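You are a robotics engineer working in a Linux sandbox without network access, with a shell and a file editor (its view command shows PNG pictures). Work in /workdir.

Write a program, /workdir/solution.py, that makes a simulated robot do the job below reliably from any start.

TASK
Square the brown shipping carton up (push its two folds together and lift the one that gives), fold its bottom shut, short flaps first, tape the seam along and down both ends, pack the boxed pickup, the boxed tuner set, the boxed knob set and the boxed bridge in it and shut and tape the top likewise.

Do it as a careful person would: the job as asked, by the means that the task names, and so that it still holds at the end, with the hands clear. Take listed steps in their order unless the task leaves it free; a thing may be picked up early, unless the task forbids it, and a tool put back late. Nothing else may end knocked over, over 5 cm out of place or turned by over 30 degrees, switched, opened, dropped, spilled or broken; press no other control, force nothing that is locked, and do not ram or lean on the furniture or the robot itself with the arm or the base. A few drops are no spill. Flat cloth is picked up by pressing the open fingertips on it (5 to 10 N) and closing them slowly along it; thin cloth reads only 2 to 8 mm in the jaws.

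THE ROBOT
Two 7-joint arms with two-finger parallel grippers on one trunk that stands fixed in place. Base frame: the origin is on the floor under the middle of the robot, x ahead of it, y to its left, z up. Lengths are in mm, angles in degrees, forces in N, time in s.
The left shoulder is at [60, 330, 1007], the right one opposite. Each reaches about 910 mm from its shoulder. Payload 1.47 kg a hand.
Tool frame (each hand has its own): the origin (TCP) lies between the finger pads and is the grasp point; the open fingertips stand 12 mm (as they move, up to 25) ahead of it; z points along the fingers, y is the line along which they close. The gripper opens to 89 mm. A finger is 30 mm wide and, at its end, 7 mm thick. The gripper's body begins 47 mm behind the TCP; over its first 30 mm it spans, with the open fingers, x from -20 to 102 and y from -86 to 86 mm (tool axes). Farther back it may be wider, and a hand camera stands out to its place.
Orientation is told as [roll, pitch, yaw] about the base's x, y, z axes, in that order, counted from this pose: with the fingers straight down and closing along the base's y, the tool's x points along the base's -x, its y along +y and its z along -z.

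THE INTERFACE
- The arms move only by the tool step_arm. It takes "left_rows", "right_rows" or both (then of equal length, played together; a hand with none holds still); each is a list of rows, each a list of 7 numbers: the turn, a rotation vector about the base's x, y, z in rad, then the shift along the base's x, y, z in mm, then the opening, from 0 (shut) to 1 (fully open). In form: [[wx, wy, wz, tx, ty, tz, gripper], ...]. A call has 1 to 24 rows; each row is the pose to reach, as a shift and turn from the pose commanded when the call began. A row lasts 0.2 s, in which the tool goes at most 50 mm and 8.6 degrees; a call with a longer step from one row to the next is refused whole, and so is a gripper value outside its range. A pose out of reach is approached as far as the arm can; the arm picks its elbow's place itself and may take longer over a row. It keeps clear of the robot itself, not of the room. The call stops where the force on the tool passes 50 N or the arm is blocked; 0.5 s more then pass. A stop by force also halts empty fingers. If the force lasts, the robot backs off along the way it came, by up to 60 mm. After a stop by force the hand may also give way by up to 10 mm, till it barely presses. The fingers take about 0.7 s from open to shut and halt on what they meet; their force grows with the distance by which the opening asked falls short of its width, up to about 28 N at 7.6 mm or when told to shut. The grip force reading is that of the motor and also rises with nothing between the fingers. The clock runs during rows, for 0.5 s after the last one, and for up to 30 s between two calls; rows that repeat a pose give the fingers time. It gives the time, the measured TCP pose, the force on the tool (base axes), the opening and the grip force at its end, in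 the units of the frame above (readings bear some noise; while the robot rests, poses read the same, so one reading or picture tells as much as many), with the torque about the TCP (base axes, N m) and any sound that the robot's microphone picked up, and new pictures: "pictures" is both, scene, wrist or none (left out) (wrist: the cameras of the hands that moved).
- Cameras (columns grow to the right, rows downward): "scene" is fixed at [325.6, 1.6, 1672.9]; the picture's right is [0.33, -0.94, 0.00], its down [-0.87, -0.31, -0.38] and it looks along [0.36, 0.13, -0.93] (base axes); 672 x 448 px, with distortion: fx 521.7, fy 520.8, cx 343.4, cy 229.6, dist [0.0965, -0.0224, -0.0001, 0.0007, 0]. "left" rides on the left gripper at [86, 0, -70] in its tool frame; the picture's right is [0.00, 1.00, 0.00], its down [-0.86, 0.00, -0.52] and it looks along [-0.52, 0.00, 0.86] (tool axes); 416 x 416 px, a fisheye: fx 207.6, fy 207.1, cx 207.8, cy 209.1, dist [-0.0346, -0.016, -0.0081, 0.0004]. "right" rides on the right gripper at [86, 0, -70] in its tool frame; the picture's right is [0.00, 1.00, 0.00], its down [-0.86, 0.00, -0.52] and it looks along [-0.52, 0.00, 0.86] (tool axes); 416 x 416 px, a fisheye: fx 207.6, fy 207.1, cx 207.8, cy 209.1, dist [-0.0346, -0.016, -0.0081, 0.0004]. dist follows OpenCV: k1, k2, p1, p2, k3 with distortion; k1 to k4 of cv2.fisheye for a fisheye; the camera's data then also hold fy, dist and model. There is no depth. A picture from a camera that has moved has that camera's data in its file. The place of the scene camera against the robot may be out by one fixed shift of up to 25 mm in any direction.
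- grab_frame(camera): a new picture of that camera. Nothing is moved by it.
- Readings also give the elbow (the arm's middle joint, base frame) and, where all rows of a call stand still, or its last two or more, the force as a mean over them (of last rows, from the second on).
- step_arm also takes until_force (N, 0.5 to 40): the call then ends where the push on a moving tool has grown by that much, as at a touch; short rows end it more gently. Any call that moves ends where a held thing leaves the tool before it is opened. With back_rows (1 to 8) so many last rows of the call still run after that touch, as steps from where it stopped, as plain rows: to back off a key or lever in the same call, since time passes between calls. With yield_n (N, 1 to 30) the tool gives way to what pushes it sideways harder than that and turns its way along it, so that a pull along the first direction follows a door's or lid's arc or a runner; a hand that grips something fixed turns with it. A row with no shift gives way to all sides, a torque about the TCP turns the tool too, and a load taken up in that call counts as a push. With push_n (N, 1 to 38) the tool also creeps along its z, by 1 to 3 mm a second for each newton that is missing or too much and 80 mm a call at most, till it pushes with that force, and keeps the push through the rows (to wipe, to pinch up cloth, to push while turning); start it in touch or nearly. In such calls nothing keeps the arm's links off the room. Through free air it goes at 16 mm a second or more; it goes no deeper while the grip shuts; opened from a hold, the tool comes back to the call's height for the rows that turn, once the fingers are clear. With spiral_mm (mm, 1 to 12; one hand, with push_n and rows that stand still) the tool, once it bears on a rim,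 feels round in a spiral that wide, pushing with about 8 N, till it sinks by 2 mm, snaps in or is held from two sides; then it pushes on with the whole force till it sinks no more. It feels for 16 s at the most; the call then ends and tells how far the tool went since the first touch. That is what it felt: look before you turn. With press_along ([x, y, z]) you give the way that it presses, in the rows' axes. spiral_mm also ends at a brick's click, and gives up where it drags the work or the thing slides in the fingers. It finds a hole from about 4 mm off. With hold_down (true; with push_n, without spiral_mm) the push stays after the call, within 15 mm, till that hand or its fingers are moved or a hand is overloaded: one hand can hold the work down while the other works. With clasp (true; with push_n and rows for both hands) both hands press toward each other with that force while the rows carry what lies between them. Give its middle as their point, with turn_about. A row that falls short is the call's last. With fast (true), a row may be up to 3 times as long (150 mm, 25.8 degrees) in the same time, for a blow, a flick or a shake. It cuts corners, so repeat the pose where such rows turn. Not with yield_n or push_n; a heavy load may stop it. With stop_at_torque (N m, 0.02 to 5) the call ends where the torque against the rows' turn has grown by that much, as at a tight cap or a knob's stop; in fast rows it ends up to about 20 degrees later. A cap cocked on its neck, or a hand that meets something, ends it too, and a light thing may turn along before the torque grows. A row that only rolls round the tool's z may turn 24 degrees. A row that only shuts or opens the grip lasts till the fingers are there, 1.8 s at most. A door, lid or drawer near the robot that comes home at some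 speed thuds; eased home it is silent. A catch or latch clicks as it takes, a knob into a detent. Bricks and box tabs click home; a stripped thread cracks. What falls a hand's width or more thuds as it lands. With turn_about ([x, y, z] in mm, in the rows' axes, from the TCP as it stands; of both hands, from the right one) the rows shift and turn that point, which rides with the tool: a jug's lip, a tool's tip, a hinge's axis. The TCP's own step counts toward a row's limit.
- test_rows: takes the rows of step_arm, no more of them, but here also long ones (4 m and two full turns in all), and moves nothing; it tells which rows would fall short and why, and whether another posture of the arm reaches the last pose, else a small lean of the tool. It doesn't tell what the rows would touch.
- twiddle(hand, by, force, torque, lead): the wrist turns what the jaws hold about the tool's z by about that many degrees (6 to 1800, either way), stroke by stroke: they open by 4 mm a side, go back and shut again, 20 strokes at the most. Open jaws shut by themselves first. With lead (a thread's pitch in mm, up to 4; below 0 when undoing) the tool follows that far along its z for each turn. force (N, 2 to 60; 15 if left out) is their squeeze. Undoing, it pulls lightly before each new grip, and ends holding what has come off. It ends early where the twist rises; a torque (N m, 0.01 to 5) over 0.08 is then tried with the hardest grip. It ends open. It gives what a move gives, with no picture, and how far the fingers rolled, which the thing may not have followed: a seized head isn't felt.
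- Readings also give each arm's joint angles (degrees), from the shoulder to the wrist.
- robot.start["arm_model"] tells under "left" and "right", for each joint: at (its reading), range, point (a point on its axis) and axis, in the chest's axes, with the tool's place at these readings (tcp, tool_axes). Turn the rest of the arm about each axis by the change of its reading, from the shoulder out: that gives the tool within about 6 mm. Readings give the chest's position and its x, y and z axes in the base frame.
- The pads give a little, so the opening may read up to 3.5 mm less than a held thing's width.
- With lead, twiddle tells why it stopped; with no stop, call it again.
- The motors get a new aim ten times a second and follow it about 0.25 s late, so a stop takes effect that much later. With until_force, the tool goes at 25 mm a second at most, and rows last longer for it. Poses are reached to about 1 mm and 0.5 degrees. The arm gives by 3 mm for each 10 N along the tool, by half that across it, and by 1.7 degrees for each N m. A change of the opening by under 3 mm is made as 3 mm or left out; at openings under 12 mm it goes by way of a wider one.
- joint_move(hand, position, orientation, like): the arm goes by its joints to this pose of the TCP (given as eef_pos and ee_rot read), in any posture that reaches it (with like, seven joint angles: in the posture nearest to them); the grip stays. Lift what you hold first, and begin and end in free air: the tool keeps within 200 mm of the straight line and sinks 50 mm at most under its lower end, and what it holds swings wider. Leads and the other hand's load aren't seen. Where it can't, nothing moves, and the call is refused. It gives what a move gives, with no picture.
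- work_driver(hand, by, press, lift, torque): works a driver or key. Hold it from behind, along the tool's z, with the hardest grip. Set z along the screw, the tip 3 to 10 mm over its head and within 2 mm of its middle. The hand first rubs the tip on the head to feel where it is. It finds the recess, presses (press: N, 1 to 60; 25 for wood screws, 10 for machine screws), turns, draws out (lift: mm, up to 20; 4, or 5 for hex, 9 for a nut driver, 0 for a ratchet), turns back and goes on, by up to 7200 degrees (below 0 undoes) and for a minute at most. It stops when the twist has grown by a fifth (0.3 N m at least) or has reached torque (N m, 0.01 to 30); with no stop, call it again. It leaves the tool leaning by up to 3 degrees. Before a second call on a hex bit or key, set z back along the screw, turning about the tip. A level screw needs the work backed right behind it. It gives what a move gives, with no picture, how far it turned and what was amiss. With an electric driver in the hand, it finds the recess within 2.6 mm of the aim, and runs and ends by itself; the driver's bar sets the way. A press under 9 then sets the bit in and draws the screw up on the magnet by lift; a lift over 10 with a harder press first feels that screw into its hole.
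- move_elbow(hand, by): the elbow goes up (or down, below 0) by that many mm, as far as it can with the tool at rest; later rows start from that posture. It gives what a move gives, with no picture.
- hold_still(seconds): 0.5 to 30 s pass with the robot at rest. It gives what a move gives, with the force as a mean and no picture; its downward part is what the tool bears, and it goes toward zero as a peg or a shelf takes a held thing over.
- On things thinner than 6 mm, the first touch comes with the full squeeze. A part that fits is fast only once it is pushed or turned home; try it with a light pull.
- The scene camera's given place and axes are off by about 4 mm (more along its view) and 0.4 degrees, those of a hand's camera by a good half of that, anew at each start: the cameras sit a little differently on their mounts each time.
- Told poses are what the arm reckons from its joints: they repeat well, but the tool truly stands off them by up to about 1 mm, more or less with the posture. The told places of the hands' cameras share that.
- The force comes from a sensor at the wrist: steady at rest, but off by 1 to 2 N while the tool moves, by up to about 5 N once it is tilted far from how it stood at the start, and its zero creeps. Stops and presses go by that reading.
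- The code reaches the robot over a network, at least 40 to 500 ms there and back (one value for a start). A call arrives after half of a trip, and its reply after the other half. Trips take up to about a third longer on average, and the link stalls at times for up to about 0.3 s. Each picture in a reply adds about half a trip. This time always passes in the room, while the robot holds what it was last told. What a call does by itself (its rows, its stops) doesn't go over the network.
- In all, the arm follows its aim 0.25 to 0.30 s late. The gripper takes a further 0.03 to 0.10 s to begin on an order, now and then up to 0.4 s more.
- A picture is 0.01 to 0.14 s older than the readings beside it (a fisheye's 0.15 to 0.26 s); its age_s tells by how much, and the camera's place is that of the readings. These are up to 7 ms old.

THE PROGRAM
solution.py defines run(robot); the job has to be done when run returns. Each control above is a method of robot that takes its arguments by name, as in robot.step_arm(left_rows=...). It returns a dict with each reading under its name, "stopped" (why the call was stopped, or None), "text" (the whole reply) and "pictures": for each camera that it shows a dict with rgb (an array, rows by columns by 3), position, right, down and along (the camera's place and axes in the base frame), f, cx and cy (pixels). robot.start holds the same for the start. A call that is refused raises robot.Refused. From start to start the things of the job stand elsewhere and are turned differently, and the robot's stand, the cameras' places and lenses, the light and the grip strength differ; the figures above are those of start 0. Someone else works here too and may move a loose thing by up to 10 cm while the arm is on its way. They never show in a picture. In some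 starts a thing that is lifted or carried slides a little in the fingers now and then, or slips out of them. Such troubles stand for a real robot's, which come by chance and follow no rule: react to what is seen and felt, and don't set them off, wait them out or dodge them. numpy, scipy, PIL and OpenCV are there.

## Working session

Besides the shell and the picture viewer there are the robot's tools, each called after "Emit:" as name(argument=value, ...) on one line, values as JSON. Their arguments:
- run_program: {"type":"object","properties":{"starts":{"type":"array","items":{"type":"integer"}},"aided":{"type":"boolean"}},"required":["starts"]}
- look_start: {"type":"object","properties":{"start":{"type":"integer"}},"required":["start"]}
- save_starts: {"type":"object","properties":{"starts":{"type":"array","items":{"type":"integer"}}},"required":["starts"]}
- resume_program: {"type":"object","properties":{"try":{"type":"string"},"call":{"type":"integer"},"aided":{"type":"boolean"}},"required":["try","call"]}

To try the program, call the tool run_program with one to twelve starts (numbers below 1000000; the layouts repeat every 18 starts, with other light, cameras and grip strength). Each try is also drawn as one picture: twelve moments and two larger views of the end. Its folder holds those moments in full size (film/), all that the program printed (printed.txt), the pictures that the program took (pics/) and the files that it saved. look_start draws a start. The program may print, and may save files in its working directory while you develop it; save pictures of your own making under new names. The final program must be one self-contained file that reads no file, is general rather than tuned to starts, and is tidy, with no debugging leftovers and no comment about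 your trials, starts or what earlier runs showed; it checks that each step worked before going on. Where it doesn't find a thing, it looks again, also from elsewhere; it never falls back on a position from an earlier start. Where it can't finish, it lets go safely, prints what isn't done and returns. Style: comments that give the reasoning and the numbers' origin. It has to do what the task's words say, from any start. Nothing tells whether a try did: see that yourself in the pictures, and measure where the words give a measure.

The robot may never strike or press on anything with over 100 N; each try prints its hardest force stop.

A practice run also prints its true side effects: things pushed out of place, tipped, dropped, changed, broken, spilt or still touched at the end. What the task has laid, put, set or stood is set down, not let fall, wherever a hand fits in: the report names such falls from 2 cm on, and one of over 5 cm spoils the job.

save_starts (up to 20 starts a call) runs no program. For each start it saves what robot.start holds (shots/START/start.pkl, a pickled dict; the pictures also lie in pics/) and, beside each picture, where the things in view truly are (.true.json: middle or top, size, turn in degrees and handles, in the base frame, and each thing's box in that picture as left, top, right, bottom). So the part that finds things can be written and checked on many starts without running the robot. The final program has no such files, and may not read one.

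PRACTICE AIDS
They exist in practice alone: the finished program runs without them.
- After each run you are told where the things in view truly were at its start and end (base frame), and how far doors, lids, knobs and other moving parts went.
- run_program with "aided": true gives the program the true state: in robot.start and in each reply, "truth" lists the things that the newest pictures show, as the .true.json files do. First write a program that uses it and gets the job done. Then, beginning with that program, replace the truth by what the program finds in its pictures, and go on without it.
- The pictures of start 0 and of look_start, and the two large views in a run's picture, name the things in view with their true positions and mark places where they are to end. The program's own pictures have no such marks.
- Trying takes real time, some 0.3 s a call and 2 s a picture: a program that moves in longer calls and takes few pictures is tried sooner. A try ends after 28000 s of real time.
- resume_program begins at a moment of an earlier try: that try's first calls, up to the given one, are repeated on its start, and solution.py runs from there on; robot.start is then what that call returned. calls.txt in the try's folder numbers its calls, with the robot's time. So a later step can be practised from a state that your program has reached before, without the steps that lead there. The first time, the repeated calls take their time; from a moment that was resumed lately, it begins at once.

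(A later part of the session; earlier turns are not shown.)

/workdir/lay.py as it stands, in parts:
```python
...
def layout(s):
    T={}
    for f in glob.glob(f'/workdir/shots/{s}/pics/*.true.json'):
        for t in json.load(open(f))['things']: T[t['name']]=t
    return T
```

```bash
cd /workdir; cat src/xlib.py; cat cam.py; cat ik.py; cat reach.py; cat lay.py
```

```text
import math, time
import numpy as np
from scipy.spatial.transform import Rotation as Rot
np.set_printoptions(precision=1, suppress=True, linewidth=200)
R0 = np.diag([-1.0, 1.0, -1.0])
def A(*a): return np.array(a, float)
def rpy(r=0, p=0, y=0): return Rot.from_euler('xyz', [r, p, y], degrees=True).as_matrix() @ R0
def to_rpy(R): return Rot.from_matrix(R @ R0).as_euler('xyz', degrees=True)
def rot(axis, deg):
    a = np.array(axis, float); return Rot.from_rotvec(a / np.linalg.norm(a) * math.radians(deg)).as_matrix()
def rv(R): return Rot.from_matrix(R).as_rotvec()
def unit(v):
    v = np.array(v, float); return v / np.linalg.norm(v)
def frame(z, x):
    z = unit(z); x = np.array(x, float); x = unit(x - z * (x @ z)); return np.column_stack([x, np.cross(z, x), z])
X, Y, Z = np.eye(3)
class Bot:
    def __init__(s, robot):
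        s.r = robot; s.last = robot.start; s.cmd = {}; s.grip = {}; s.n = 0; s.verbose = True; s.moved = ['left', 'right']
        for h in ('left', 'right'):
            s.sync(h); w = s.last[h + '_grip_width']
            s.grip[h] = 0.0 if s.last[h + '_grip_force'] > 8 else min(1.0, w / 88.8)
    def pose(s, h): return np.array(s.last[h + '_eef_pos'], float), rpy(*s.last[h + '_ee_rot'])
    def force(s, h): return np.array(s.last[h + '_ft_force'])
    def sync(s, h): s.cmd[h] = s.pose(h)
    def show(s, tag=''):
        o = s.last
        print(f"[{s.n}] {tag} t={o['time']:.1f}", 'STOP:' + str(o['stopped'])[:90] if o.get('stopped') else '', ' '.join(l for l in o['text'].split('\n') if 'sound' in l or 'hear' in l), end='')
        for h in s.moved:
            f = lambda v, n=1: ' '.join(f'{x:.{n}f}' for x in v)
            print(' ', h[0], f(o[h + '_eef_pos']), '|', f(o[h + '_ee_rot'], 0), '| F', f(o[h + '_ft_force']), '| w', o[h + '_grip_width'], end='')
        print()
    def call(s, name, **kw):
        s.n += 1; o = getattr(s.r, name)(**kw)
        if 'left_eef_pos' in o:
            import json
            open('log.jsonl', 'a').write(json.dumps({'name': name, 'kw': kw, 'before': {h: s.last[h + '_joint angles'] for h in ('left', 'right')}, 'o': {k: v for k, v in o.items() if k not in ('pictures',)}}, default=lambda x: np.asarray(x).tolist()) + '\n')
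            s.last = o
        return o
    def pic(s, cam):
        s.n += 1; o = s.r.grab_frame(camera=cam); s.truth = o.get('truth'); return o['pictures'][cam]
    def interp(s, h, way, v, w):
        """way: list of (p,R[,grip]); returns dense list of (p,R,g)"""
        p, R = s.cmd[h]; g = s.grip[h]; out = []
        for wp in way:
            q = p if wp[0] is None else np.array(wp[0], float); Q = R if len(wp) < 2 or wp[1] is None else wp[1]
            g2 = wp[2] if len(wp) > 2 and wp[2] is not None else g
            d = rv(Q @ R.T); n = max(1, math.ceil(np.linalg.norm(q - p) / v - 1e-6), math.ceil(math.degrees(np.linalg.norm(d)) / w - 1e-6))
            for i in range(1, n + 1):
                out.append((p + (q - p) * i / n, Rot.from_rotvec(d * i / n).as_matrix() @ R, g2))
            p, R, g = q, Q, g2
        return out
    def play(s, paths, tag='', pictures=None, **kw):
        import re
        n = max(len(v) for v in paths.values()); s.moved = list(paths)
        paths = {h: v + [v[-1]] * (n - len(v)) for h, v in paths.items()}
        while paths and len(next(iter(paths.values()))):
            args = dict(kw); n = len(next(iter(paths.values())))
            for h, v in paths.items():
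                p0, Q0 = s.cmd[h]
                args[h + '_rows'] = [[*map(float, rv(R @ Q0.T)), *map(float, p - p0), float(g)] for p, R, g in v[:24]]
            if pictures and n <= 24: args['pictures'] = pictures
            o = s.call('step_arm', **args); brk = False
            if o['stopped'] and 'held thing left' in o['stopped']:
                k = int(re.search(r'row (\d+)', o['stopped']).group(1)); print('   (left tool, row', k, ')')
                for h in paths: s.sync(h); s.grip[h] = paths[h][k - 1][2]
                heads = {h: s.interp(h, [v[k - 1]], 45, 8) for h, v in paths.items()}; m = max(map(len, heads.values()))
                paths = {h: heads[h] + heads[h][-1:] * (m - len(heads[h])) + v[k:] for h, v in paths.items()}
                continue
            for h, v in paths.items():
                e = v[:24][-1]; s.cmd[h] = e[:2]; s.grip[h] = e[2]
                pm, Rm = s.pose(h); err = np.linalg.norm(pm - e[0]); ea = math.degrees(np.linalg.norm(rv(Rm @ e[1].T)))
                if o['stopped'] or any(k in kw for k in ('push_n', 'yield_n')) or err > 4 + 0.9 * np.linalg.norm(s.force(h)) or ea > 6:
                    if not o['stopped'] and not any(k in kw for k in ('push_n', 'yield_n')): print('   SHORT', h, round(err, 1), round(ea, 1), [l[:200] for l in o['text'].split('\n') if 'reach' in l])
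                    s.sync(h); brk = True
            if brk: break
            paths = {h: v[24:] for h, v in paths.items()}
        if s.verbose: s.show(tag)
        if o['stopped'] and 'passed its limit' in o['stopped']: s.show('ABORT'); s.carton(); raise SystemExit
        return o
    def joints(s): print('      q', *[' '.join(str(round(x)) for x in s.last[h + '_joint angles']) + ' |' for h in ('left', 'right')])
    def go(s, v=45, w=8, tag='', left=None, right=None, **kw):
        return s.play({h: s.interp(h, way, v, w) for h, way in (('left', left), ('right', right)) if way}, tag, **kw)
    def move(s, h, p=None, R=None, g=None, **kw):
        return s.go(**{h: [(p, R, g)]}, **kw)
    def carton(s, o=None, gun=False):
        tr = (o or s.last).get('truth') or []
        if isinstance(tr, dict): tr = tr.get('things', [])
        out = []
        for t in tr:
            n = t['name']
            if n.startswith('brown shipping carton'):
                n = n[22:]
                if 'now' in t: out.append(f"{n.replace(' flap','').replace('bottom','B').replace('top','T').replace(' wall','W').replace(' ','')}={t['now']:g}")
                elif n == '': out.append(f"root{t['centre']} yaw{t['yaw']} tilt{t['tilt']}")
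                elif n == 'inside': out.append(f"in{t['top']}")
            elif 'tape' in n and (gun or 'gun' not in n): out.append(str({k: v for k, v in t.items() if k != 'box'}))
        out = [x for x in out if not x.startswith(('backW', 'in['))]
        if any(x.startswith('leftW') for x in out): out = [x for x in out if not x.startswith('rightW')]
        print('     ', ' '.join(sorted(x for x in out if not x.endswith(('=0', '=-0')))))
def cam_pose(c, target, xdir):
    """tool pose that puts the hand camera at c looking at target"""
    al = unit(np.array(target, float) - c); dn = unit(np.array(xdir, float) - al * (al @ xdir)); rt = np.cross(dn, al)
    Ct = np.column_stack([[0, 1, 0], unit([-0.857, 0, -0.516]), unit([-0.516, 0, 0.857])])
    R = np.column_stack([rt, dn, al]) @ Ct.T
    return np.array(c, float) - R @ A(86, 0, -70), R

def tool(x, tilt=0):  # fingers down, camera towards x, hand leaning towards x by tilt
    x = unit(x); return frame(-Z * math.cos(math.radians(tilt)) - x * math.sin(math.radians(tilt)), x)
def sind(a): return math.sin(math.radians(a))
def cosd(a): return math.cos(math.radians(a))

def gun_pose(roller, s, alpha):
    gx = -(cosd(alpha) * s + sind(alpha) * Z); gy = -sind(alpha) * s + cosd(alpha) * Z; gz = np.cross(gx, gy)
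    return roller - 183.5 * gx + 33.5 * gy, frame(-gz, gx)

def truth(b, name, o=None):
    tr = (o or b.last).get('truth') or []
    if isinstance(tr, dict): tr = tr.get('things', [])
    for t in tr:
        if t['name'] == name: return t
CN = 'brown shipping carton'

def hand(n, d, lean): return frame(-(cosd(lean) * d + sind(lean) * n), n)
tip = A(-15, 0, 21.5)
def at(p, R, k=tip): return p - R @ k, R

def tipz(g): return float(np.interp(g, [0, .35, .7, 1], [25, 24.5, 21.5, 12]))
def touch(P, N, R, g):
    """pose whose finger ends lie on the plane through P with normal N"""
    return P + N * (15 * abs(N @ R[:, 0]) + (44.4 * g + 7) * abs(N @ R[:, 1])) - R[:, 2] * tipz(g), R, g
def axes(b):
    o = b.r.grab_frame(camera='scene'); b.n += 1
    t = truth(b, CN + ' inside', o); r = truth(b, CN, o); y = (t or r)['yaw']
    e = A(cosd(y), sind(y), 0); e = e * np.sign(e[0]); u = np.cross(Z, e)
    return (A(*t['top'][:2], 0) if t else A(*r['centre'][:2], 0) - 77 * u), e, u
import json, numpy as np, cv2
from PIL import Image, ImageDraw
def load(path):
    d=json.load(open(path.replace('.png','.json')));d['rgb']=np.array(Image.open(path).convert('RGB'))
    for k in ('position','right','down','along','dist'): d[k]=np.array(d[k],float)
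    return d
def project(c,P):
    P=np.asarray(P,float);d=P-c['position'];x=d@c['right'];y=d@c['down'];z=d@c['along'];k=c['dist']
    if c['model']=='fisheye':
        r=np.hypot(x,y)+1e-9;t=np.arctan2(r,z);t2=t*t
        s=t*(1+t2*(k[0]+t2*(k[1]+t2*(k[2]+t2*k[3]))))/r;u,v=x*s,y*s
        u=np.where(t>1.4,1e4,u)
    else:
        a,b=x/z,y/z;r2=a*a+b*b;s=1+r2*(k[0]+r2*(k[1]+r2*k[4]))
        u=a*s+2*k[2]*a*b+k[3]*(r2+2*a*a);v=b*s+k[2]*(r2+2*b*b)+2*k[3]*a*b
        u=np.where((z<=0)|(r2>2),1e4,u)
    return np.stack([c['f']*u+c['cx'],c['fy']*v+c['cy']],-1)
def ray(c,uv):
    uv=np.asarray(uv,float).reshape(-1,1,2);K=np.array([[c['f'],0,c['cx']],[0,c['fy'],c['cy']],[0,0,1]])
    n=(cv2.fisheye.undistortPoints(uv,K,c['dist']) if c['model']=='fisheye' else cv2.undistortPoints(uv,K,c['dist'])).reshape(-1,2)
    d=n[:,:1]*c['right']+n[:,1:]*c['down']+c['along'];return d/np.linalg.norm(d,axis=1,keepdims=True)
def onz(c,uv,z):
    d=ray(c,uv);return c['position']+d*((z-c['position'][2])/d[:,2:])
def rect(c,o,u,v,ur,vr,ppm=2,grid=20):
    """picture of plane o+a*u+b*v; a to the right, b up"""
    a=np.arange(ur[0],ur[1],1/ppm);b=np.arange(vr[1],vr[0],-1/ppm)
    P=np.array(o,float)+a[None,:,None]*np.array(u,float)+b[:,None,None]*np.array(v,float)
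    m=project(c,P).astype(np.float32);im=Image.fromarray(cv2.remap(c['rgb'],m[...,0],m[...,1],cv2.INTER_CUBIC))
    if grid:
        d=ImageDraw.Draw(im,'RGBA')
        for g in range(int(np.ceil(ur[0]/grid))*grid,int(ur[1]),grid): d.line([((g-ur[0])*ppm,0),((g-ur[0])*ppm,im.height)],fill=(0,255,255,70));d.text(((g-ur[0])*ppm+1,14),str(g),fill=(255,255,0))
        for g in range(int(np.ceil(vr[0]/grid))*grid,int(vr[1]),grid): d.line([(0,(vr[1]-g)*ppm),(im.width,(vr[1]-g)*ppm)],fill=(0,255,255,70));d.text((1,(vr[1]-g)*ppm),str(g),fill=(255,255,0))
    return im
import numpy as np, math, json, glob, sys
sys.path.insert(0,'src')
from xlib import *
PTS=np.array([[0,0,0],[0,0,0],[0,0,293],[52.5,0,293],[-25,0,635.5],[-25,0,635.5],[-101,0,732.5]],float)
AX=np.array([Z,Y,Z,Y,Z,Y,Z]); TCP=A(-101,0,882.3); RT=np.diag([-1.,-1,1])
LO=np.radians([-175,-116,-175,-3,-175,-95,-175]); HI=np.radians([175,118,175,181,175,178,175])
def rod(a,t):
    K=np.array([[0,-a[2],a[1]],[a[2],0,-a[0]],[-a[1],a[0],0]]);return np.eye(3)+math.sin(t)*K+(1-math.cos(t))*K@K
def fk(h,q):
    sg=1 if h=='right' else -1; R=np.eye(3); o=A(60,-330*sg,1007); P=[];W=[]
    for i in range(7):
        a=AX[i]*(sg if i%2==0 else 1); p=o+R@PTS[i]; P.append(p); W.append(R@a)
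        R=R@rod(a,q[i]); o=p-R@PTS[i]
    return o+R@TCP,R@RT,np.array(P),np.array(W)
def jac(h,q):
    p,R,P,W=fk(h,q); return p,R,P,W,np.vstack([np.cross(W,p-P).T/1000,W.T])
def track(h,q,path,bias=None,wt=np.ones(7),n=2):
    for p,R in path:
        for k in range(n+2):
            p0,R0_,P,W,J=jac(h,q); e=np.r_[(p-p0)/1000,rv(R@R0_.T)]
            if k<n: e=e/(n-k)
            Jp=(J*wt).T@np.linalg.inv((J*wt)@J.T+1e-5*np.eye(6)); dq=Jp@e
            if bias and k<n: dq+=(np.eye(7)-Jp@J)@bias(h,q,P,W)/n
            q=q+dq
    return q
def cases():
    out=[]
    for f in sorted(glob.glob('runs/*/log.jsonl')):
        for l in open(f):
            d=json.loads(l)
            if d['name']!='step_arm' or d['o']['stopped']: continue
            for h in ('left','right'):
                if h+'_rows' in d['kw'] and len(d['kw'][h+'_rows'])>=6 and 'push_n' not in d['kw']:
                    q0=np.radians(d['before'][h]); p,R,_,_=fk(h,q0)
                    path=[(p+A(*r[3:6]),Rot.from_rotvec(r[:3]).as_matrix()@R) for r in d['kw'][h+'_rows']]
                    out.append((f[5:8],h,q0,path,np.radians(d['o'][h+'_joint angles'])))
    return out
if __name__=='__main__':
    np.set_printoptions(precision=0)
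    for f,h,q0,path,q1 in cases():
        if np.abs(q1-q0).max()>0.25: print(f,h[0],len(path),np.degrees(q0),np.degrees(q1),np.degrees(track(h,q0,path)-q1))
from ik import *
def dense(way,v=25,w=6):
    out=[way[0]]
    for q,Q in way[1:]:
        p,R=out[-1]; d=rv(Q@R.T); n=max(1,math.ceil(np.linalg.norm(q-p)/v),math.ceil(math.degrees(np.linalg.norm(d))/w))
        out+=[(p+(q-p)*i/n,Rot.from_rotvec(d*i/n).as_matrix()@R) for i in range(1,n+1)]
    return out
def follow(h,q,way):
    """returns list of postures along way starting from posture q (deg)"""
    q=np.radians(q); p,R,_,_=fk(h,q); Q=[]; err=0
    for st in dense([(p,R)]+[w[:2] for w in way])[1:]:
        q=track(h,q,[st],n=1); Q.append(np.degrees(q)); err=max(err,np.linalg.norm(fk(h,q)[0]-st[0]))
    return np.array(Q),err
def margin(Q):
    m=np.minimum(Q-np.degrees(LO),np.degrees(HI)-Q); i=np.unravel_index(m.argmin(),m.shape); return m.min(),i[1]+1
if __name__=='__main__':
  for top in (920,849):
   for yaw in (-15,0,15):
    print('top',top,'yaw',yaw)
    for cy in (80,20,-40,-100):
      o=[]
      for cx in (400,440,480,520,560):
        e=rot(Z,yaw)@X; c=A(cx,cy,top); G=lambda x,z,a: gun_pose(c+x*e+z*Z,-e,a)
        Q,err=follow('right',[14,32,-8,95,99,84,65],[G(140,-50,102),G(120,10,100),G(40,12,64),G(-110,12,40),G(-120,-50,35),G(-120,-50,58)])
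        m,j=margin(Q); o.append('%4.0f j%d d%2.0f e%d'%(m,j,np.abs(np.diff(Q,axis=0)).max(),err))
      print('  cy',cy,' | '.join(o))
import json,glob,numpy as np
def layout(s):
    T={}
    for f in glob.glob(f'/workdir/shots/{s}/pics/*.true.json'):
        for t in json.load(open(f))['things']: T[t['name']]=t
    return T
```

```bash
cd /workdir; for f in f5 f6 g3 g5 g8; do echo "#### $f"; cat src/$f.py; done; ls runs | tail -40
```

```text
#### f5
def run(robot):
    b = Bot(robot)
    t = truth(b, CN + ' back wall'); v = -unit(t['axis']); u = np.cross(Z, v)
    c = A(*t['pivot'][:2], 740) + 180 * u
    RL, RR = tool(u), tool(-u); b.verbose = False
    b.go(left=[(A(470, 260, 980), rpy(0, 0, 135), .7), at(c + 188 * u + 120 * Z, RL), at(c + 188 * u + 2 * Z, RL)],
         right=[(A(450, -200, 980), rpy(0, 0, -135), .7), at(c - 188 * u + 120 * Z, RR), at(c - 188 * u + 2 * Z, RR)])
    b.go(left=[at(c + 162 * u + 2 * Z, RL)], right=[at(c - 162 * u + 2 * Z, RR)], v=5); b.verbose = True
    def st(a, t, pre, sink, ll, lr, sh):
        F = c + (sh - 30) * u + 3 * Z
        L = F + 210 * (cosd(t) * u + sind(t) * Z); Rr = F + 150 * (-cosd(a - t) * u + sind(a - t) * Z)
        pad = 3 * min(1, a / 60)
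        L = L + (pad - pre) * u; Rr = Rr - (pad - pre) * u
        L[2] = max(L[2] - sink / 3, 742); Rr[2] = max(Rr[2] - sink, 742 + 30 * sind(lr))
        return at(L, tool(u, ll)), at(Rr, tool(-u, lr))
    def play(rows, **kw):
        S = [st(*r) for r in rows]
        b.go(left=[s[0] for s in S], right=[s[1] for s in S], v=20, w=4, pictures='scene', **kw); b.carton()
    play([(4, 1.7, 18, 0, 0, 0, 0), (8, 3.3, 18, 0, 0, 0, 0), (12, 5, 17, 1, 0, 0, 0), (16, 6.7, 15, 2, 0, 0, 0), (20, 8.3, 12, 3, 0, 0, 0), (25, 10.5, 9, 4, 0, 0, 0), (30, 12.5, 7, 5, 0, 0, 0), (36, 15, 4, 6, 0, 0, 0), (42, 18, 3, 7, 0, 0, 0),
        (60, 26, 2, 8, 4, 4, 15), (75, 33, 2, 9, 8, 8, 30), (90, 41, 2, 10, 12, 12, 50), (105, 50, 2, 10, 12, 12, 70), (120, 59, 2, 10, 12, 12, 90), (135, 68, 2, 10, 12, 12, 110), (137, 69, 2, 10, 12, 12, 110)])
    play([(135, 76, 2, 10, 12, 22, 120), (126, 82, 2, 10, 12, 28, 125), (116, 87, 2, 10, 12, 32, 130)])
    play([(108, 89, 2, 10, 12, 32, 130), (100, 90, 2, 10, 12, 32, 130), (95, 90, 2, 10, 12, 32, 130)])
    F = c + 100 * u
    pr = b.cmd['right'][0]
    b.go(right=[(pr - 25 * u, None)], v=4, pictures='scene'); b.carton()
    m = F - 75 * u + 108.5 * Z
    def both(c, psi, half, hr=None):
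        d = cosd(psi) * Z + sind(psi) * v
        return at(c + half * u, hand(u, d, 35)), at(c - (hr or half) * u, hand(-u, d, 35))
    def play(rows, **kw):
        S = [both(*r) for r in rows]
        b.go(left=[s[0] for s in S], right=[s[1] for s in S], **kw); b.joints()
    play([(m + 60 * Z, -10, 82, 100), (m + 40 * Z, -20, 81, 100), (m + 20 * Z, -32, 80, 95), (m, -45, 80, 90)], v=20, w=5, pictures='scene'); b.carton()
    play([(m, -45, 73.5)], v=4, pictures='scene'); b.carton()
    play([(m + (64 * sind(min(90, 20 * i))) * Z - 3 * i * u, -45 + 6 * max(0, i - 3), 73.5) for i in range(19)], pictures='scene'); b.carton()
    c3 = m - 54 * u + 22 * Z
    play([(c3, 45, 73.5)], v=15)
    play([(c3 - 6 * Z, 45, 73.5)], v=3, pictures='scene'); b.carton()
    play([(c3 - 6 * Z, 45, 85), (c3 - 6 * Z, 45, 110)], v=8, pictures='both'); b.carton()
#### f6
def run(robot):
    b = Bot(robot)
    e = unit(A(213, -16, 0)); u = np.cross(Z, e); c = A(473.5, -8.5, 866)
    RB = tool(e, -45); R = tool(e, -5); kB = A(15, 0, 24)
    wall = c - 109.5 * e + 40 * Z
    b.go(left=[(A(450, 200, 950), tool(unit(u + e), 0), .3), at(wall - 40 * e + 100 * u, RB, kB), at(wall - 30 * e, RB, kB), at(wall, RB, kB)], right=[(A(500, -200, 1040), tool(unit(e - u)), 0.0), (c + 135 * e + 185 * Z, R)]); b.joints()
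    def fold(h, sg, R, deep):
        n = sg * e; H = c + 105 * n + 47 * Z; k = A(-15 * sg, 0, 25)
        def pt(th, r, off=3.5): return at(H + r * (cosd(th) * Z - sind(th) * n) + off * (cosd(th) * n + sind(th) * Z), R, k) + (0.0,)
        def go(w, **kw): b.go(**{h: w}, **kw)
        go([pt(0, 110 if sg > 0 else 40, 15), pt(0, 67, 15)])
        go([pt(th, 67 - th / 10) for th in range(0, 46, 9)], v=12, pictures='scene'); b.carton()
        go([pt(th, 67 - th / 10) for th in range(54, 91, 9)], v=12, pictures='scene'); b.carton()
        p = b.cmd[h][0]
        for d in deep: go([(p - d * Z, R)], v=8, pictures='scene'); b.carton()
        go([(p, R), (p + 60 * Z, R)], v=25, pictures='scene'); b.carton()
    fold('right', 1, R, (20, 32, 42))
    far = c + 109.5 * e + 40 * Z; R = tool(e); k = A(-15, 0, 25)
    b.go(right=[at(far + 20 * e + 60 * Z, R, k), at(far + 20 * e, R, k), at(far, R, k)], left=[(b.cmd['left'][0] - 15 * e, None)])
    fold('left', -1, tool(e, -20), (25, 40))
#### g3
def run(robot):
    b = Bot(robot)
    e = unit(A(213, -15, 0)); u = np.cross(Z, e); c = A(441.5, -10.5, 866)
    def lp(sg, th, r, off=3.5, g=.7, de=0):
        n = sg * u; H = c + 75 * n + 51 * Z + de * e; N = cosd(th) * n + sind(th) * Z
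        return touch(H + r * (cosd(th) * Z - sind(th) * n) + off * N, N, tool(n, 45), g)
    def edge(sg, th, dz):
        n = sg * u; H = c + 75 * n + 51 * Z; N = cosd(th) * n + sind(th) * Z
        return at(H + 74 * (cosd(th) * Z - sind(th) * n) + 3.5 * N + dz * Z, tool(n, 15 + th * 2 / 3), A(-4, 0, 21.5)) + (.7,)
    RL = tool(u, 0)
    b.go(right=[(A(620, -30, 1030), None), (A(560, -190, 1040), None, .7), edge(-1, 0, 50), edge(-1, 0, 8)], left=[(A(400, 0, 1040), None), touch(c + 32 * u + 160 * Z, Z, RL, 1), touch(c + 32 * u + 90 * Z, Z, RL, 1)]); b.joints()
    b.go(left=[touch(c + 32 * u + 49 * Z, Z, RL, 1)], v=10); b.carton()
    b.go(right=[edge(-1, 0, -8)], until_force=2); b.carton()
    dz = b.cmd['right'][0][2] - edge(-1, 0, 0)[0][2]; print('dz', dz)
    b.go(right=[edge(-1, 0, dz - 3)] + [edge(-1, th, dz - 4) for th in range(3, 16, 3)], v=12); b.carton()
    b.go(right=[edge(-1, th, dz - 3.5) for th in range(20, 46, 5)], v=12); b.carton()
    b.go(right=[lp(-1, th, r) for th, r in ((55, 66), (65, 60), (75, 56), (85, 54), (92, 54))], v=12, pictures='scene'); b.carton()
    b.go(left=[touch(c + 35 * u + 160 * Z, Z, RL, 1), (c + 140 * u + 190 * Z, tool(u, 25), .7), lp(1, 0, 110, 70), lp(1, 0, 54, 30)]); b.carton()
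    b.go(left=[lp(1, th, 54) for th in range(0, 46, 9)], v=12, pictures='scene'); b.carton()
    b.go(left=[lp(1, th, 54) for th in (54, 63, 72, 81, 90, 92)], v=12, pictures='scene'); b.carton(); b.joints()
    b.go(left=[lp(1, th, 54) for th in (75, 60, 45, 30)] + [lp(1, 20, 80, 50)], right=[lp(-1, th, 54) for th in (75, 60, 45, 30)] + [lp(-1, 20, 80, 50)], v=20, pictures='scene'); b.carton()
#### g5
def run(robot):
    b = Bot(robot)
    c, e, u = axes(b); c = c + 866 * Z; print(c, e)
    def lp(sg, th, r, off=3.5, g=.7, de=0):
        n = sg * u; H = c + 75 * n + 51 * Z + de * e; N = cosd(th) * n + sind(th) * Z
        return touch(H + r * (cosd(th) * Z - sind(th) * n) + off * N, N, tool(n, 45), g)
    def edge(sg, th, dz):
        n = sg * u; H = c + 75 * n + 51 * Z; N = cosd(th) * n + sind(th) * Z
        return at(H + 74 * (cosd(th) * Z - sind(th) * n) + 3.5 * N + dz * Z, tool(n, 15 + th * 2 / 3), A(-4, 0, 21.5)) + (.7,)
    b.go(left=[lp(1, 0, 100, 30), edge(1, 0, 25), edge(1, 0, 6), edge(1, 0, -2)] + [edge(1, th, -2.5) for th in range(3, 46, 3)], v=25); b.carton()
    b.go(left=[lp(1, th, r) for th, r in ((55, 66), (65, 60), (75, 56), (85, 54), (95, 54))], v=12, pictures='scene'); b.carton()
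    b.go(left=[lp(1, th, 54) for th in (75, 60, 45, 30)] + [lp(1, 20, 80, 50)], right=[lp(-1, th, 54) for th in (75, 60, 45, 30)] + [lp(-1, 20, 80, 50)], v=20, pictures='scene'); b.carton()
    c, e, u = axes(b); c = c + 866 * Z
    n = unit(u - e); RH = tool(n, 45); hold = lambda z: at(c - 60 * e + z * Z, RH, A(15, 0, 12)) + (1.,)
    g = A(479.7, -316.9, 767) + 22 * rot(Z, -1) @ X
    b.go(left=[hold(150), hold(115)], right=[(A(460, -250, 1000), None, .4), (g + 150 * Z, rpy(0, 0, 179)), (g + 60 * Z, None)]); b.joints()
    b.go(left=[hold(56)], right=[(g, None)], v=12, pictures='scene'); b.carton()
    b.move('right', g=0.0)
    b.go(left=[(None, None)] * 8, push_n=12, hold_down=True); b.carton()
    R = b.cmd['right'][1]; s = -e
    b.go(right=[(g + z * Z, None) for z in (1, 3, 6, 10, 16, 24, 34, 46, 60)] + [(g + A(-10, 0, 130), rot(X, 60) @ R), gun_pose(A(600, -200, 880), s, 50), gun_pose(c + 170 * e - 100 * u + 10 * Z, s, 90), gun_pose(c + 135 * e + 5 * Z, s, 102)], v=25, w=5, pictures='both'); b.joints()
    b.carton(gun=True); b.moved = ['left']; b.show()
#### g8
def run(robot):
    b = Bot(robot)
    c, e, u = axes(b); c = c + 866 * Z - 2.5 * e; s = -e
    n = unit(u - e); RH = tool(n, 45); hold = lambda z: at(c - 60 * e + z * Z, RH, A(15, 0, 12)) + (1.,)
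    gx = rot(Z, -1) @ X; gy = np.cross(Z, gx); g = A(479.7, -316.9, 771) + 22 * gx
    b.go(left=[hold(49)], right=[(g, None)], v=12); b.carton()
    b.move('right', g=0.0); b.pic('right'); p0, R0_ = b.cmd['right']
    piv = g - 45 * gy - 31 * Z
    up = [(piv + rot(gx, a) @ (p0 - piv), rot(gx, a) @ R0_) for a in range(5, 56, 10)]
    b.go(right=up + [(up[-1][0] + 30 * Z, rot(gx, 70) @ R0_), gun_pose(A(630, -220, 860), s, 45), gun_pose(c + 170 * e - 100 * u + 10 * Z, s, 90)], v=25, w=5, pictures='both')
    t = truth(b, 'red tape gun'); p, R = b.pose('right')
    C = R.T @ (A(*t['centre']) - p); H = R.T @ (A(*t['handles'][0]) - p); d = math.degrees(math.atan2((C - H)[2], (C - H)[0])); print('C', C, 'H', H, d)
    Rg = rot(Y, -d); pg = C - Rg @ A(42, C[1], 0); print(pg)
    def G(x, z, a, th=0, f=0):
        """roller touches at (x, z) with the normal th from +e towards up"""
        n = cosd(th) * e + sind(th) * Z; gx = -(cosd(a) * s + sind(a) * Z); gy = -sind(a) * s + cosd(a) * Z
        F = f * n; P = c + x * e + z * Z + 12 * n - gy * (F @ gy) / .59 - gx * (F @ gx) / 1.6 + 3 * cosd(a) * gy
        p, R = gun_pose(P, s, a); R = R @ Rg.T
        return p - R @ pg, R
    def rep(): print('      T', b.last['right_ft_torque'], 'LF', b.last['left_ft_force'])
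    b.go(right=[G(125, 5, 102)], v=25)
    b.go(right=[G(108.5, 5, 102, 0, 4.5)], v=4); rep()
    b.go(right=[G(108.5, 52, 100, 0, 4.5)] + [G(107, 54, 100 - th / 3, th, 4.5 + th / 45) for th in range(15, 91, 15)] + [G(40, 54.5, 64, 90, 6.5)], v=8, w=4); rep(); b.carton()
    p, R = b.cmd['left']; R2 = tool(u, 40)
    b.go(left=[(p + 40 * Z + 20 * u, R), (p + 50 * Z + 110 * u, R), (c + 30 * e + 110 * u + 110 * Z, R2, .5), touch(c + 55 * e + 50 * u + 62 * Z, Z, R2, .5)]); b.carton()
    b.go(left=[touch(c + 55 * e + 50 * u + 48 * Z, Z, R2, .5)], v=4); b.carton()
    b.go(right=[G(-30, 54.5, 52, 90, 6), G(-105, 54.5, 40, 90, 5)], v=10, w=4, pictures='scene'); rep()
    b.go(right=[G(-107, 54, 40 - (th - 90) / 18, th, 5) for th in range(105, 181, 15)], v=5, w=4); rep()
    b.go(right=[G(-108.5, 5, 35, 180, 5)], v=6, pictures='scene'); rep(); b.carton(); b.joints()
    for a in (45, 55, 65): b.go(right=[G(-108.5, 5, a, 180, 5)], w=3); rep()
    b.go(right=[G(-130, 5, 60, 180)], v=6); rep()
    b.go(right=[G(-150, 100, 60, 180), G(-50, 200, 60)], v=15); rep(); b.carton()
    p, R = b.cmd['left']
    b.go(right=[gun_pose(A(630, -250, 900), s, 45)], left=[(p + 40 * Z, R), (p + 60 * Z - 150 * e + 60 * u, tool(u - e, 20)), cam_pose(c - 220 * e + 150 * u + 130 * Z, c - 100 * e + 60 * Z, Z)], pictures='both'); b.carton()
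002_start4
003_start0
004_start0
005_start0
006_start13
007_start13
008_start13
009_start13
010_start13
011_start13
012_start13
013_start13
014_start13
015_start13
016_start13
017_start13
018_start13
019_start13
020_start13
021_start13
022_start13
023_start13
024_start13
025_start13
026_start13
027_start13
028_start13
029_start13
030_start13
031_start13
032_start13
```

View /workdir/start0/pics/000_scene.png

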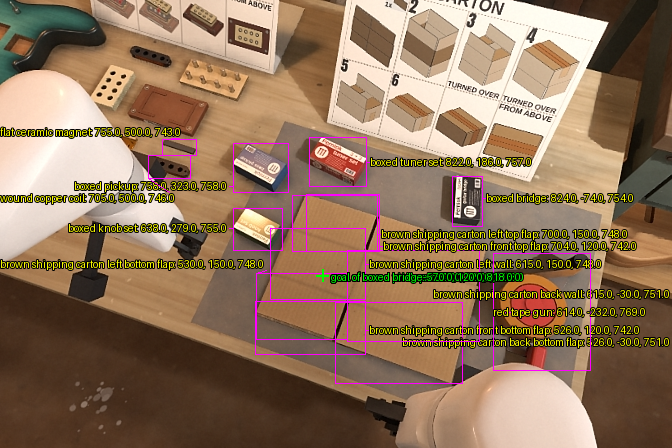

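```bash
cd /workdir; cat tab.py; python3 - <<'E'
from lay import *
import json
T=layout(13)
for k,v in T.items(): print(k,{a:b for a,b in v.items() if a not in('box','name')})
E
python3 -c "import matplotlib; print(matplotlib.__version__)"; ls runs/032_start13 runs/032_start13/film; cat runs/032_start13/calls.txt | tail -30
```

```text
import json,pickle,numpy as np
for s in range(18):
    T={}
    for n in ['scene','left','right']:
        for t in json.load(open(f'shots/{s}/pics/000_{n}.true.json'))['things']: T[t['name']]=t
    d=pickle.load(open(f'shots/{s}/start.pkl','rb'))
    print('---',s,'chest',d['chest position'],'cam',np.round(d['pictures']['scene']['position']),round(d['pictures']['scene']['f']),d['pictures']['scene']['rgb'].shape, 'L',d['left_eef_pos'],d['left_ee_rot'],'R',d['right_eef_pos'],d['right_ee_rot'])
    o=[]
    for k in ['boxed pickup','boxed tuner set','boxed knob set','boxed bridge','red tape gun']:
        if k in T:
            t=T[k];o.append(f"{k[6:10]} {[int(x) for x in t['centre']]} {[int(x) for x in t['size']]} {t['yaw']}")
    print('  ',' | '.join(o))
    t=T.get('brown shipping carton inside'); print('   inside',t and (t['top'],t['size'],t['yaw']), 'lw',T.get('brown shipping carton left wall',{}).get('pivot'),'bw',T.get('brown shipping carton back wall',{}).get('pivot'),T.get('brown shipping carton back wall',{}).get('axis'),T.get('brown shipping carton back wall',{}).get('now'))
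boxed pickup {'centre': [668.0, 209.0, 758.0], 'size': [90.0, 52.0, 36.0], 'yaw': -90.0, 'tilt': 0, 'foot_top_z': [740.0, 776.0]}
brown shipping carton inside {'top': [437.0, 99.0, 818.0], 'size': [198.0, 138.0], 'yaw': -95.0}
boxed tuner set {'centre': [670.0, 69.0, 757.0], 'size': [100.0, 50.0, 34.0], 'yaw': -102.0, 'tilt': 0, 'foot_top_z': [740.0, 774.0]}
boxed knob set {'centre': [658.0, -58.0, 755.0], 'size': [75.0, 45.0, 30.0], 'yaw': 115.0, 'tilt': 0, 'foot_top_z': [740.0, 770.0]}
boxed bridge {'centre': [736.0, -169.0, 754.0], 'size': [88.0, 48.0, 28.0], 'yaw': 46.0, 'tilt': 0, 'foot_top_z': [740.0, 768.0]}
brown shipping carton left wall {'centre': [484.0, 125.0, 748.0], 'moves': 'turns', 'axis': [-1.0, 0.08, 0.0], 'pivot': [478.0, 51.0, 749.0], 'now': 2.0, 'shut_open': [90.0, 0.0]}
brown shipping carton left bottom flap {'centre': [400.0, 133.0, 748.0], 'handles': [[368.0, 111.0, 749.0]], 'moves': 'turns', 'axis': [-0.08, -1.0, 0.03], 'pivot': [438.0, 129.0, 748.0], 'now': 0.0, 'shut_open': [90.0, 0.0]}
brown shipping carton left top flap {'centre': [569.0, 118.0, 748.0], 'handles': [[599.0, 116.0, 748.0]], 'moves': 'turns', 'axis': [0.08, 1.0, -0.03], 'pivot': [531.0, 122.0, 748.0], 'now': 0.0, 'shut_open': [90.0, 0.0]}
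brown shipping carton back wall {'centre': [469.0, -54.0, 751.0], 'moves': 'turns', 'axis': [-1.0, 0.08, 0.0], 'pivot': [461.0, -159.0, 749.0], 'now': 178.0, 'shut_open': [90.0, 0.0]}
brown shipping carton front bottom flap {'centre': [393.0, 103.0, 742.0], 'handles': [[366.0, 139.0, 742.0]], 'moves': 'turns', 'axis': [0.08, 1.0, 0.0], 'pivot': [431.0, 100.0, 742.0], 'now': 0.0, 'shut_open': [90.0, 0.0]}
brown shipping carton back bottom flap {'centre': [381.0, -47.0, 751.0], 'handles': [[348.0, -78.0, 751.0]], 'moves': 'turns', 'axis': [-0.08, -1.0, 0.0], 'pivot': [419.0, -50.0, 751.0], 'now': 0.0, 'shut_open': [90.0, 0.0]}
wound copper coil {'centre': [605.0, 400.0, 746.0], 'size': [89.0, 22.0, 12.0], 'yaw': -90.0, 'tilt': 0, 'foot_top_z': [740.0, 752.0]}
brown shipping carton front top flap {'centre': [570.0, 88.0, 742.0], 'handles': [[600.0, 86.0, 742.0]], 'moves': 'turns', 'axis': [-0.08, -1.0, 0.0], 'pivot': [532.0, 91.0, 742.0], 'now': 0.0, 'shut_open': [90.0, 0.0]}
brown shipping carton back top flap {'centre': [558.0, -61.0, 751.0], 'handles': [[587.0, -64.0, 751.0]], 'moves': 'turns', 'axis': [0.08, 1.0, 0.0], 'pivot': [520.0, -58.0, 751.0], 'now': 0.0, 'shut_open': [90.0, 0.0]}
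red tape gun {'centre': [544.0, -301.0, 769.0], 'size': [307.0, 125.0, 58.0], 'yaw': -1.0, 'tilt': 0, 'foot_top_z': [740.0, 798.0], 'handles': [[451.0, -317.0, 769.0]]}
flat ceramic magnet {'centre': [655.0, 400.0, 743.0], 'size': [66.0, 12.0, 6.0], 'yaw': -90.0, 'tilt': 0, 'foot_top_z': [740.0, 746.0]}
runs/032_start13:
calls.txt
film
film.png
log.jsonl
pics
printed.txt
solution.py

runs/032_start13/film:
00_77s.png
01_85s.png
02_94s.png
03_94s.png
04_103s.png
05_105s.png
06_122s.png
07_129s.png
08_134s.png
09_145s.png
10_148s.png
11_148s.png
34 76.9 s step_arm
35 80.0 s step_arm
36 80.1 s grab_frame
37 85.4 s step_arm
38 87.1 s step_arm
39 89.4 s step_arm
40 89.5 s grab_frame
41 93.8 s step_arm
42 93.9 s grab_frame
43 96.0 s step_arm
44 97.3 s step_arm
45 97.4 s grab_frame
46 102.8 s step_arm
47 105.3 s step_arm
48 107.2 s step_arm
49 109.1 s step_arm
50 114.5 s step_arm
51 117.6 s step_arm
52 119.2 s step_arm
53 122.1 s step_arm
54 123.5 s step_arm
55 129.4 s step_arm
56 131.5 s step_arm
57 133.9 s step_arm
58 135.5 s step_arm
59 136.9 s step_arm
60 138.3 s step_arm
61 140.6 s step_arm
62 145.0 s step_arm
63 147.8 s step_armTraceback (most recent call last):
  File "<string>", line 1, in <module>
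    import matplotlib; print(matplotlib.__version__)
    ^^^^^^^^^^^^^^^^^
ModuleNotFoundError: No module named 'matplotlib'
```

```bash
cd /workdir; cat > plan.py <<'E'
from lay import *
from PIL import Image, ImageDraw
import math
def rectp(c,sz,yaw):
    a=math.radians(yaw); e=np.array([math.cos(a),math.sin(a)]); u=np.array([-e[1],e[0]])
    return [np.array(c[:2])+e*sz[0]/2*i+u*sz[1]/2*j for i,j in((1,1),(1,-1),(-1,-1),(-1,1))]
def info(s):
    T=layout(s); t=T['brown shipping carton back wall']; v=-np.array(t['axis'][:2]); v/=np.linalg.norm(v); u=np.array([-v[1],v[0]])
    c=np.array(t['pivot'][:2])+180*u
    coil=T.get('wound copper coil',{}).get('centre')
    return T,c,math.degrees(math.atan2(v[1],v[0])),coil
def draw(s,k=.3):
    T,c,yaw,coil=info(s); im=Image.new('RGB',(int(1100*k),int(850*k)),'white'); d=ImageDraw.Draw(im)
    P=lambda p:((550-p[1])*k,(1000-p[0])*k)
    if coil:
        d.polygon([P(p) for p in rectp((coil[0]-265+225,coil[1]-500),(450,650),0)],fill=(200,200,200))
        d.line([P((coil[0]-290,600)),P((coil[0]-290,coil[1]-845))],fill='black')
    d.polygon([P(p) for p in rectp(c,(251,360),yaw)],fill=(190,140,90))
    for n,col in (('boxed pickup','blue'),('boxed tuner set','red'),('boxed knob set','green'),('boxed bridge','black')):
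        if n in T: d.polygon([P(p) for p in rectp(T[n]['centre'],T[n]['size'],T[n]['yaw'])],fill=col)
    t=T['red tape gun']; d.polygon([P(p) for p in rectp(t['centre'],t['size'],t['yaw'])],outline='red')
    for x in range(200,1000,100): d.text((0,(1000-x)*k-5),str(x),fill='black')
    for y in (-400,-200,0,200,400): d.line([P((160,y)),P((180,y))],fill='black')
    d.text((30,2),f"{s} c={c.round()} yaw={yaw:.0f}",fill='black'); d.rectangle([0,0,im.width-1,im.height-1],outline='gray')
    return im
if __name__=='__main__':
    ims=[draw(s) for s in range(18)]; w,h=ims[0].size; M=Image.new('RGB',(w*5,h*4),'white')
    for i,im in enumerate(ims): M.paste(im,(i%5*w,i//5*h))
    M.save('tmp/plan.png')
E
python3 plan.py
```

```text
Traceback (most recent call last):
  File "/workdir/plan.py", line 27, in <module>
    ims=[draw(s) for s in range(18)]; w,h=ims[0].size; M=Image.new('RGB',(w*5,h*4),'white')
         ~~~~^^^
  File "/workdir/plan.py", line 21, in draw
    t=T['red tape gun']; d.polygon([P(p) for p in rectp(t['centre'],t['size'],t['yaw'])],outline='red')
      ~^^^^^^^^^^^^^^^^
KeyError: 'red tape gun'
```

View /workdir/tmp/plan.png

```text
The path /workdir/tmp/plan.png does not exist. Please provide a valid path.
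```

```bash
cd /workdir; sed -i "s/    t=T\['red tape gun'\]; d.polygon/    t=T.get('red tape gun')\n    if t: d.polygon/" plan.py; python3 plan.py
```

```text
(no output)
```

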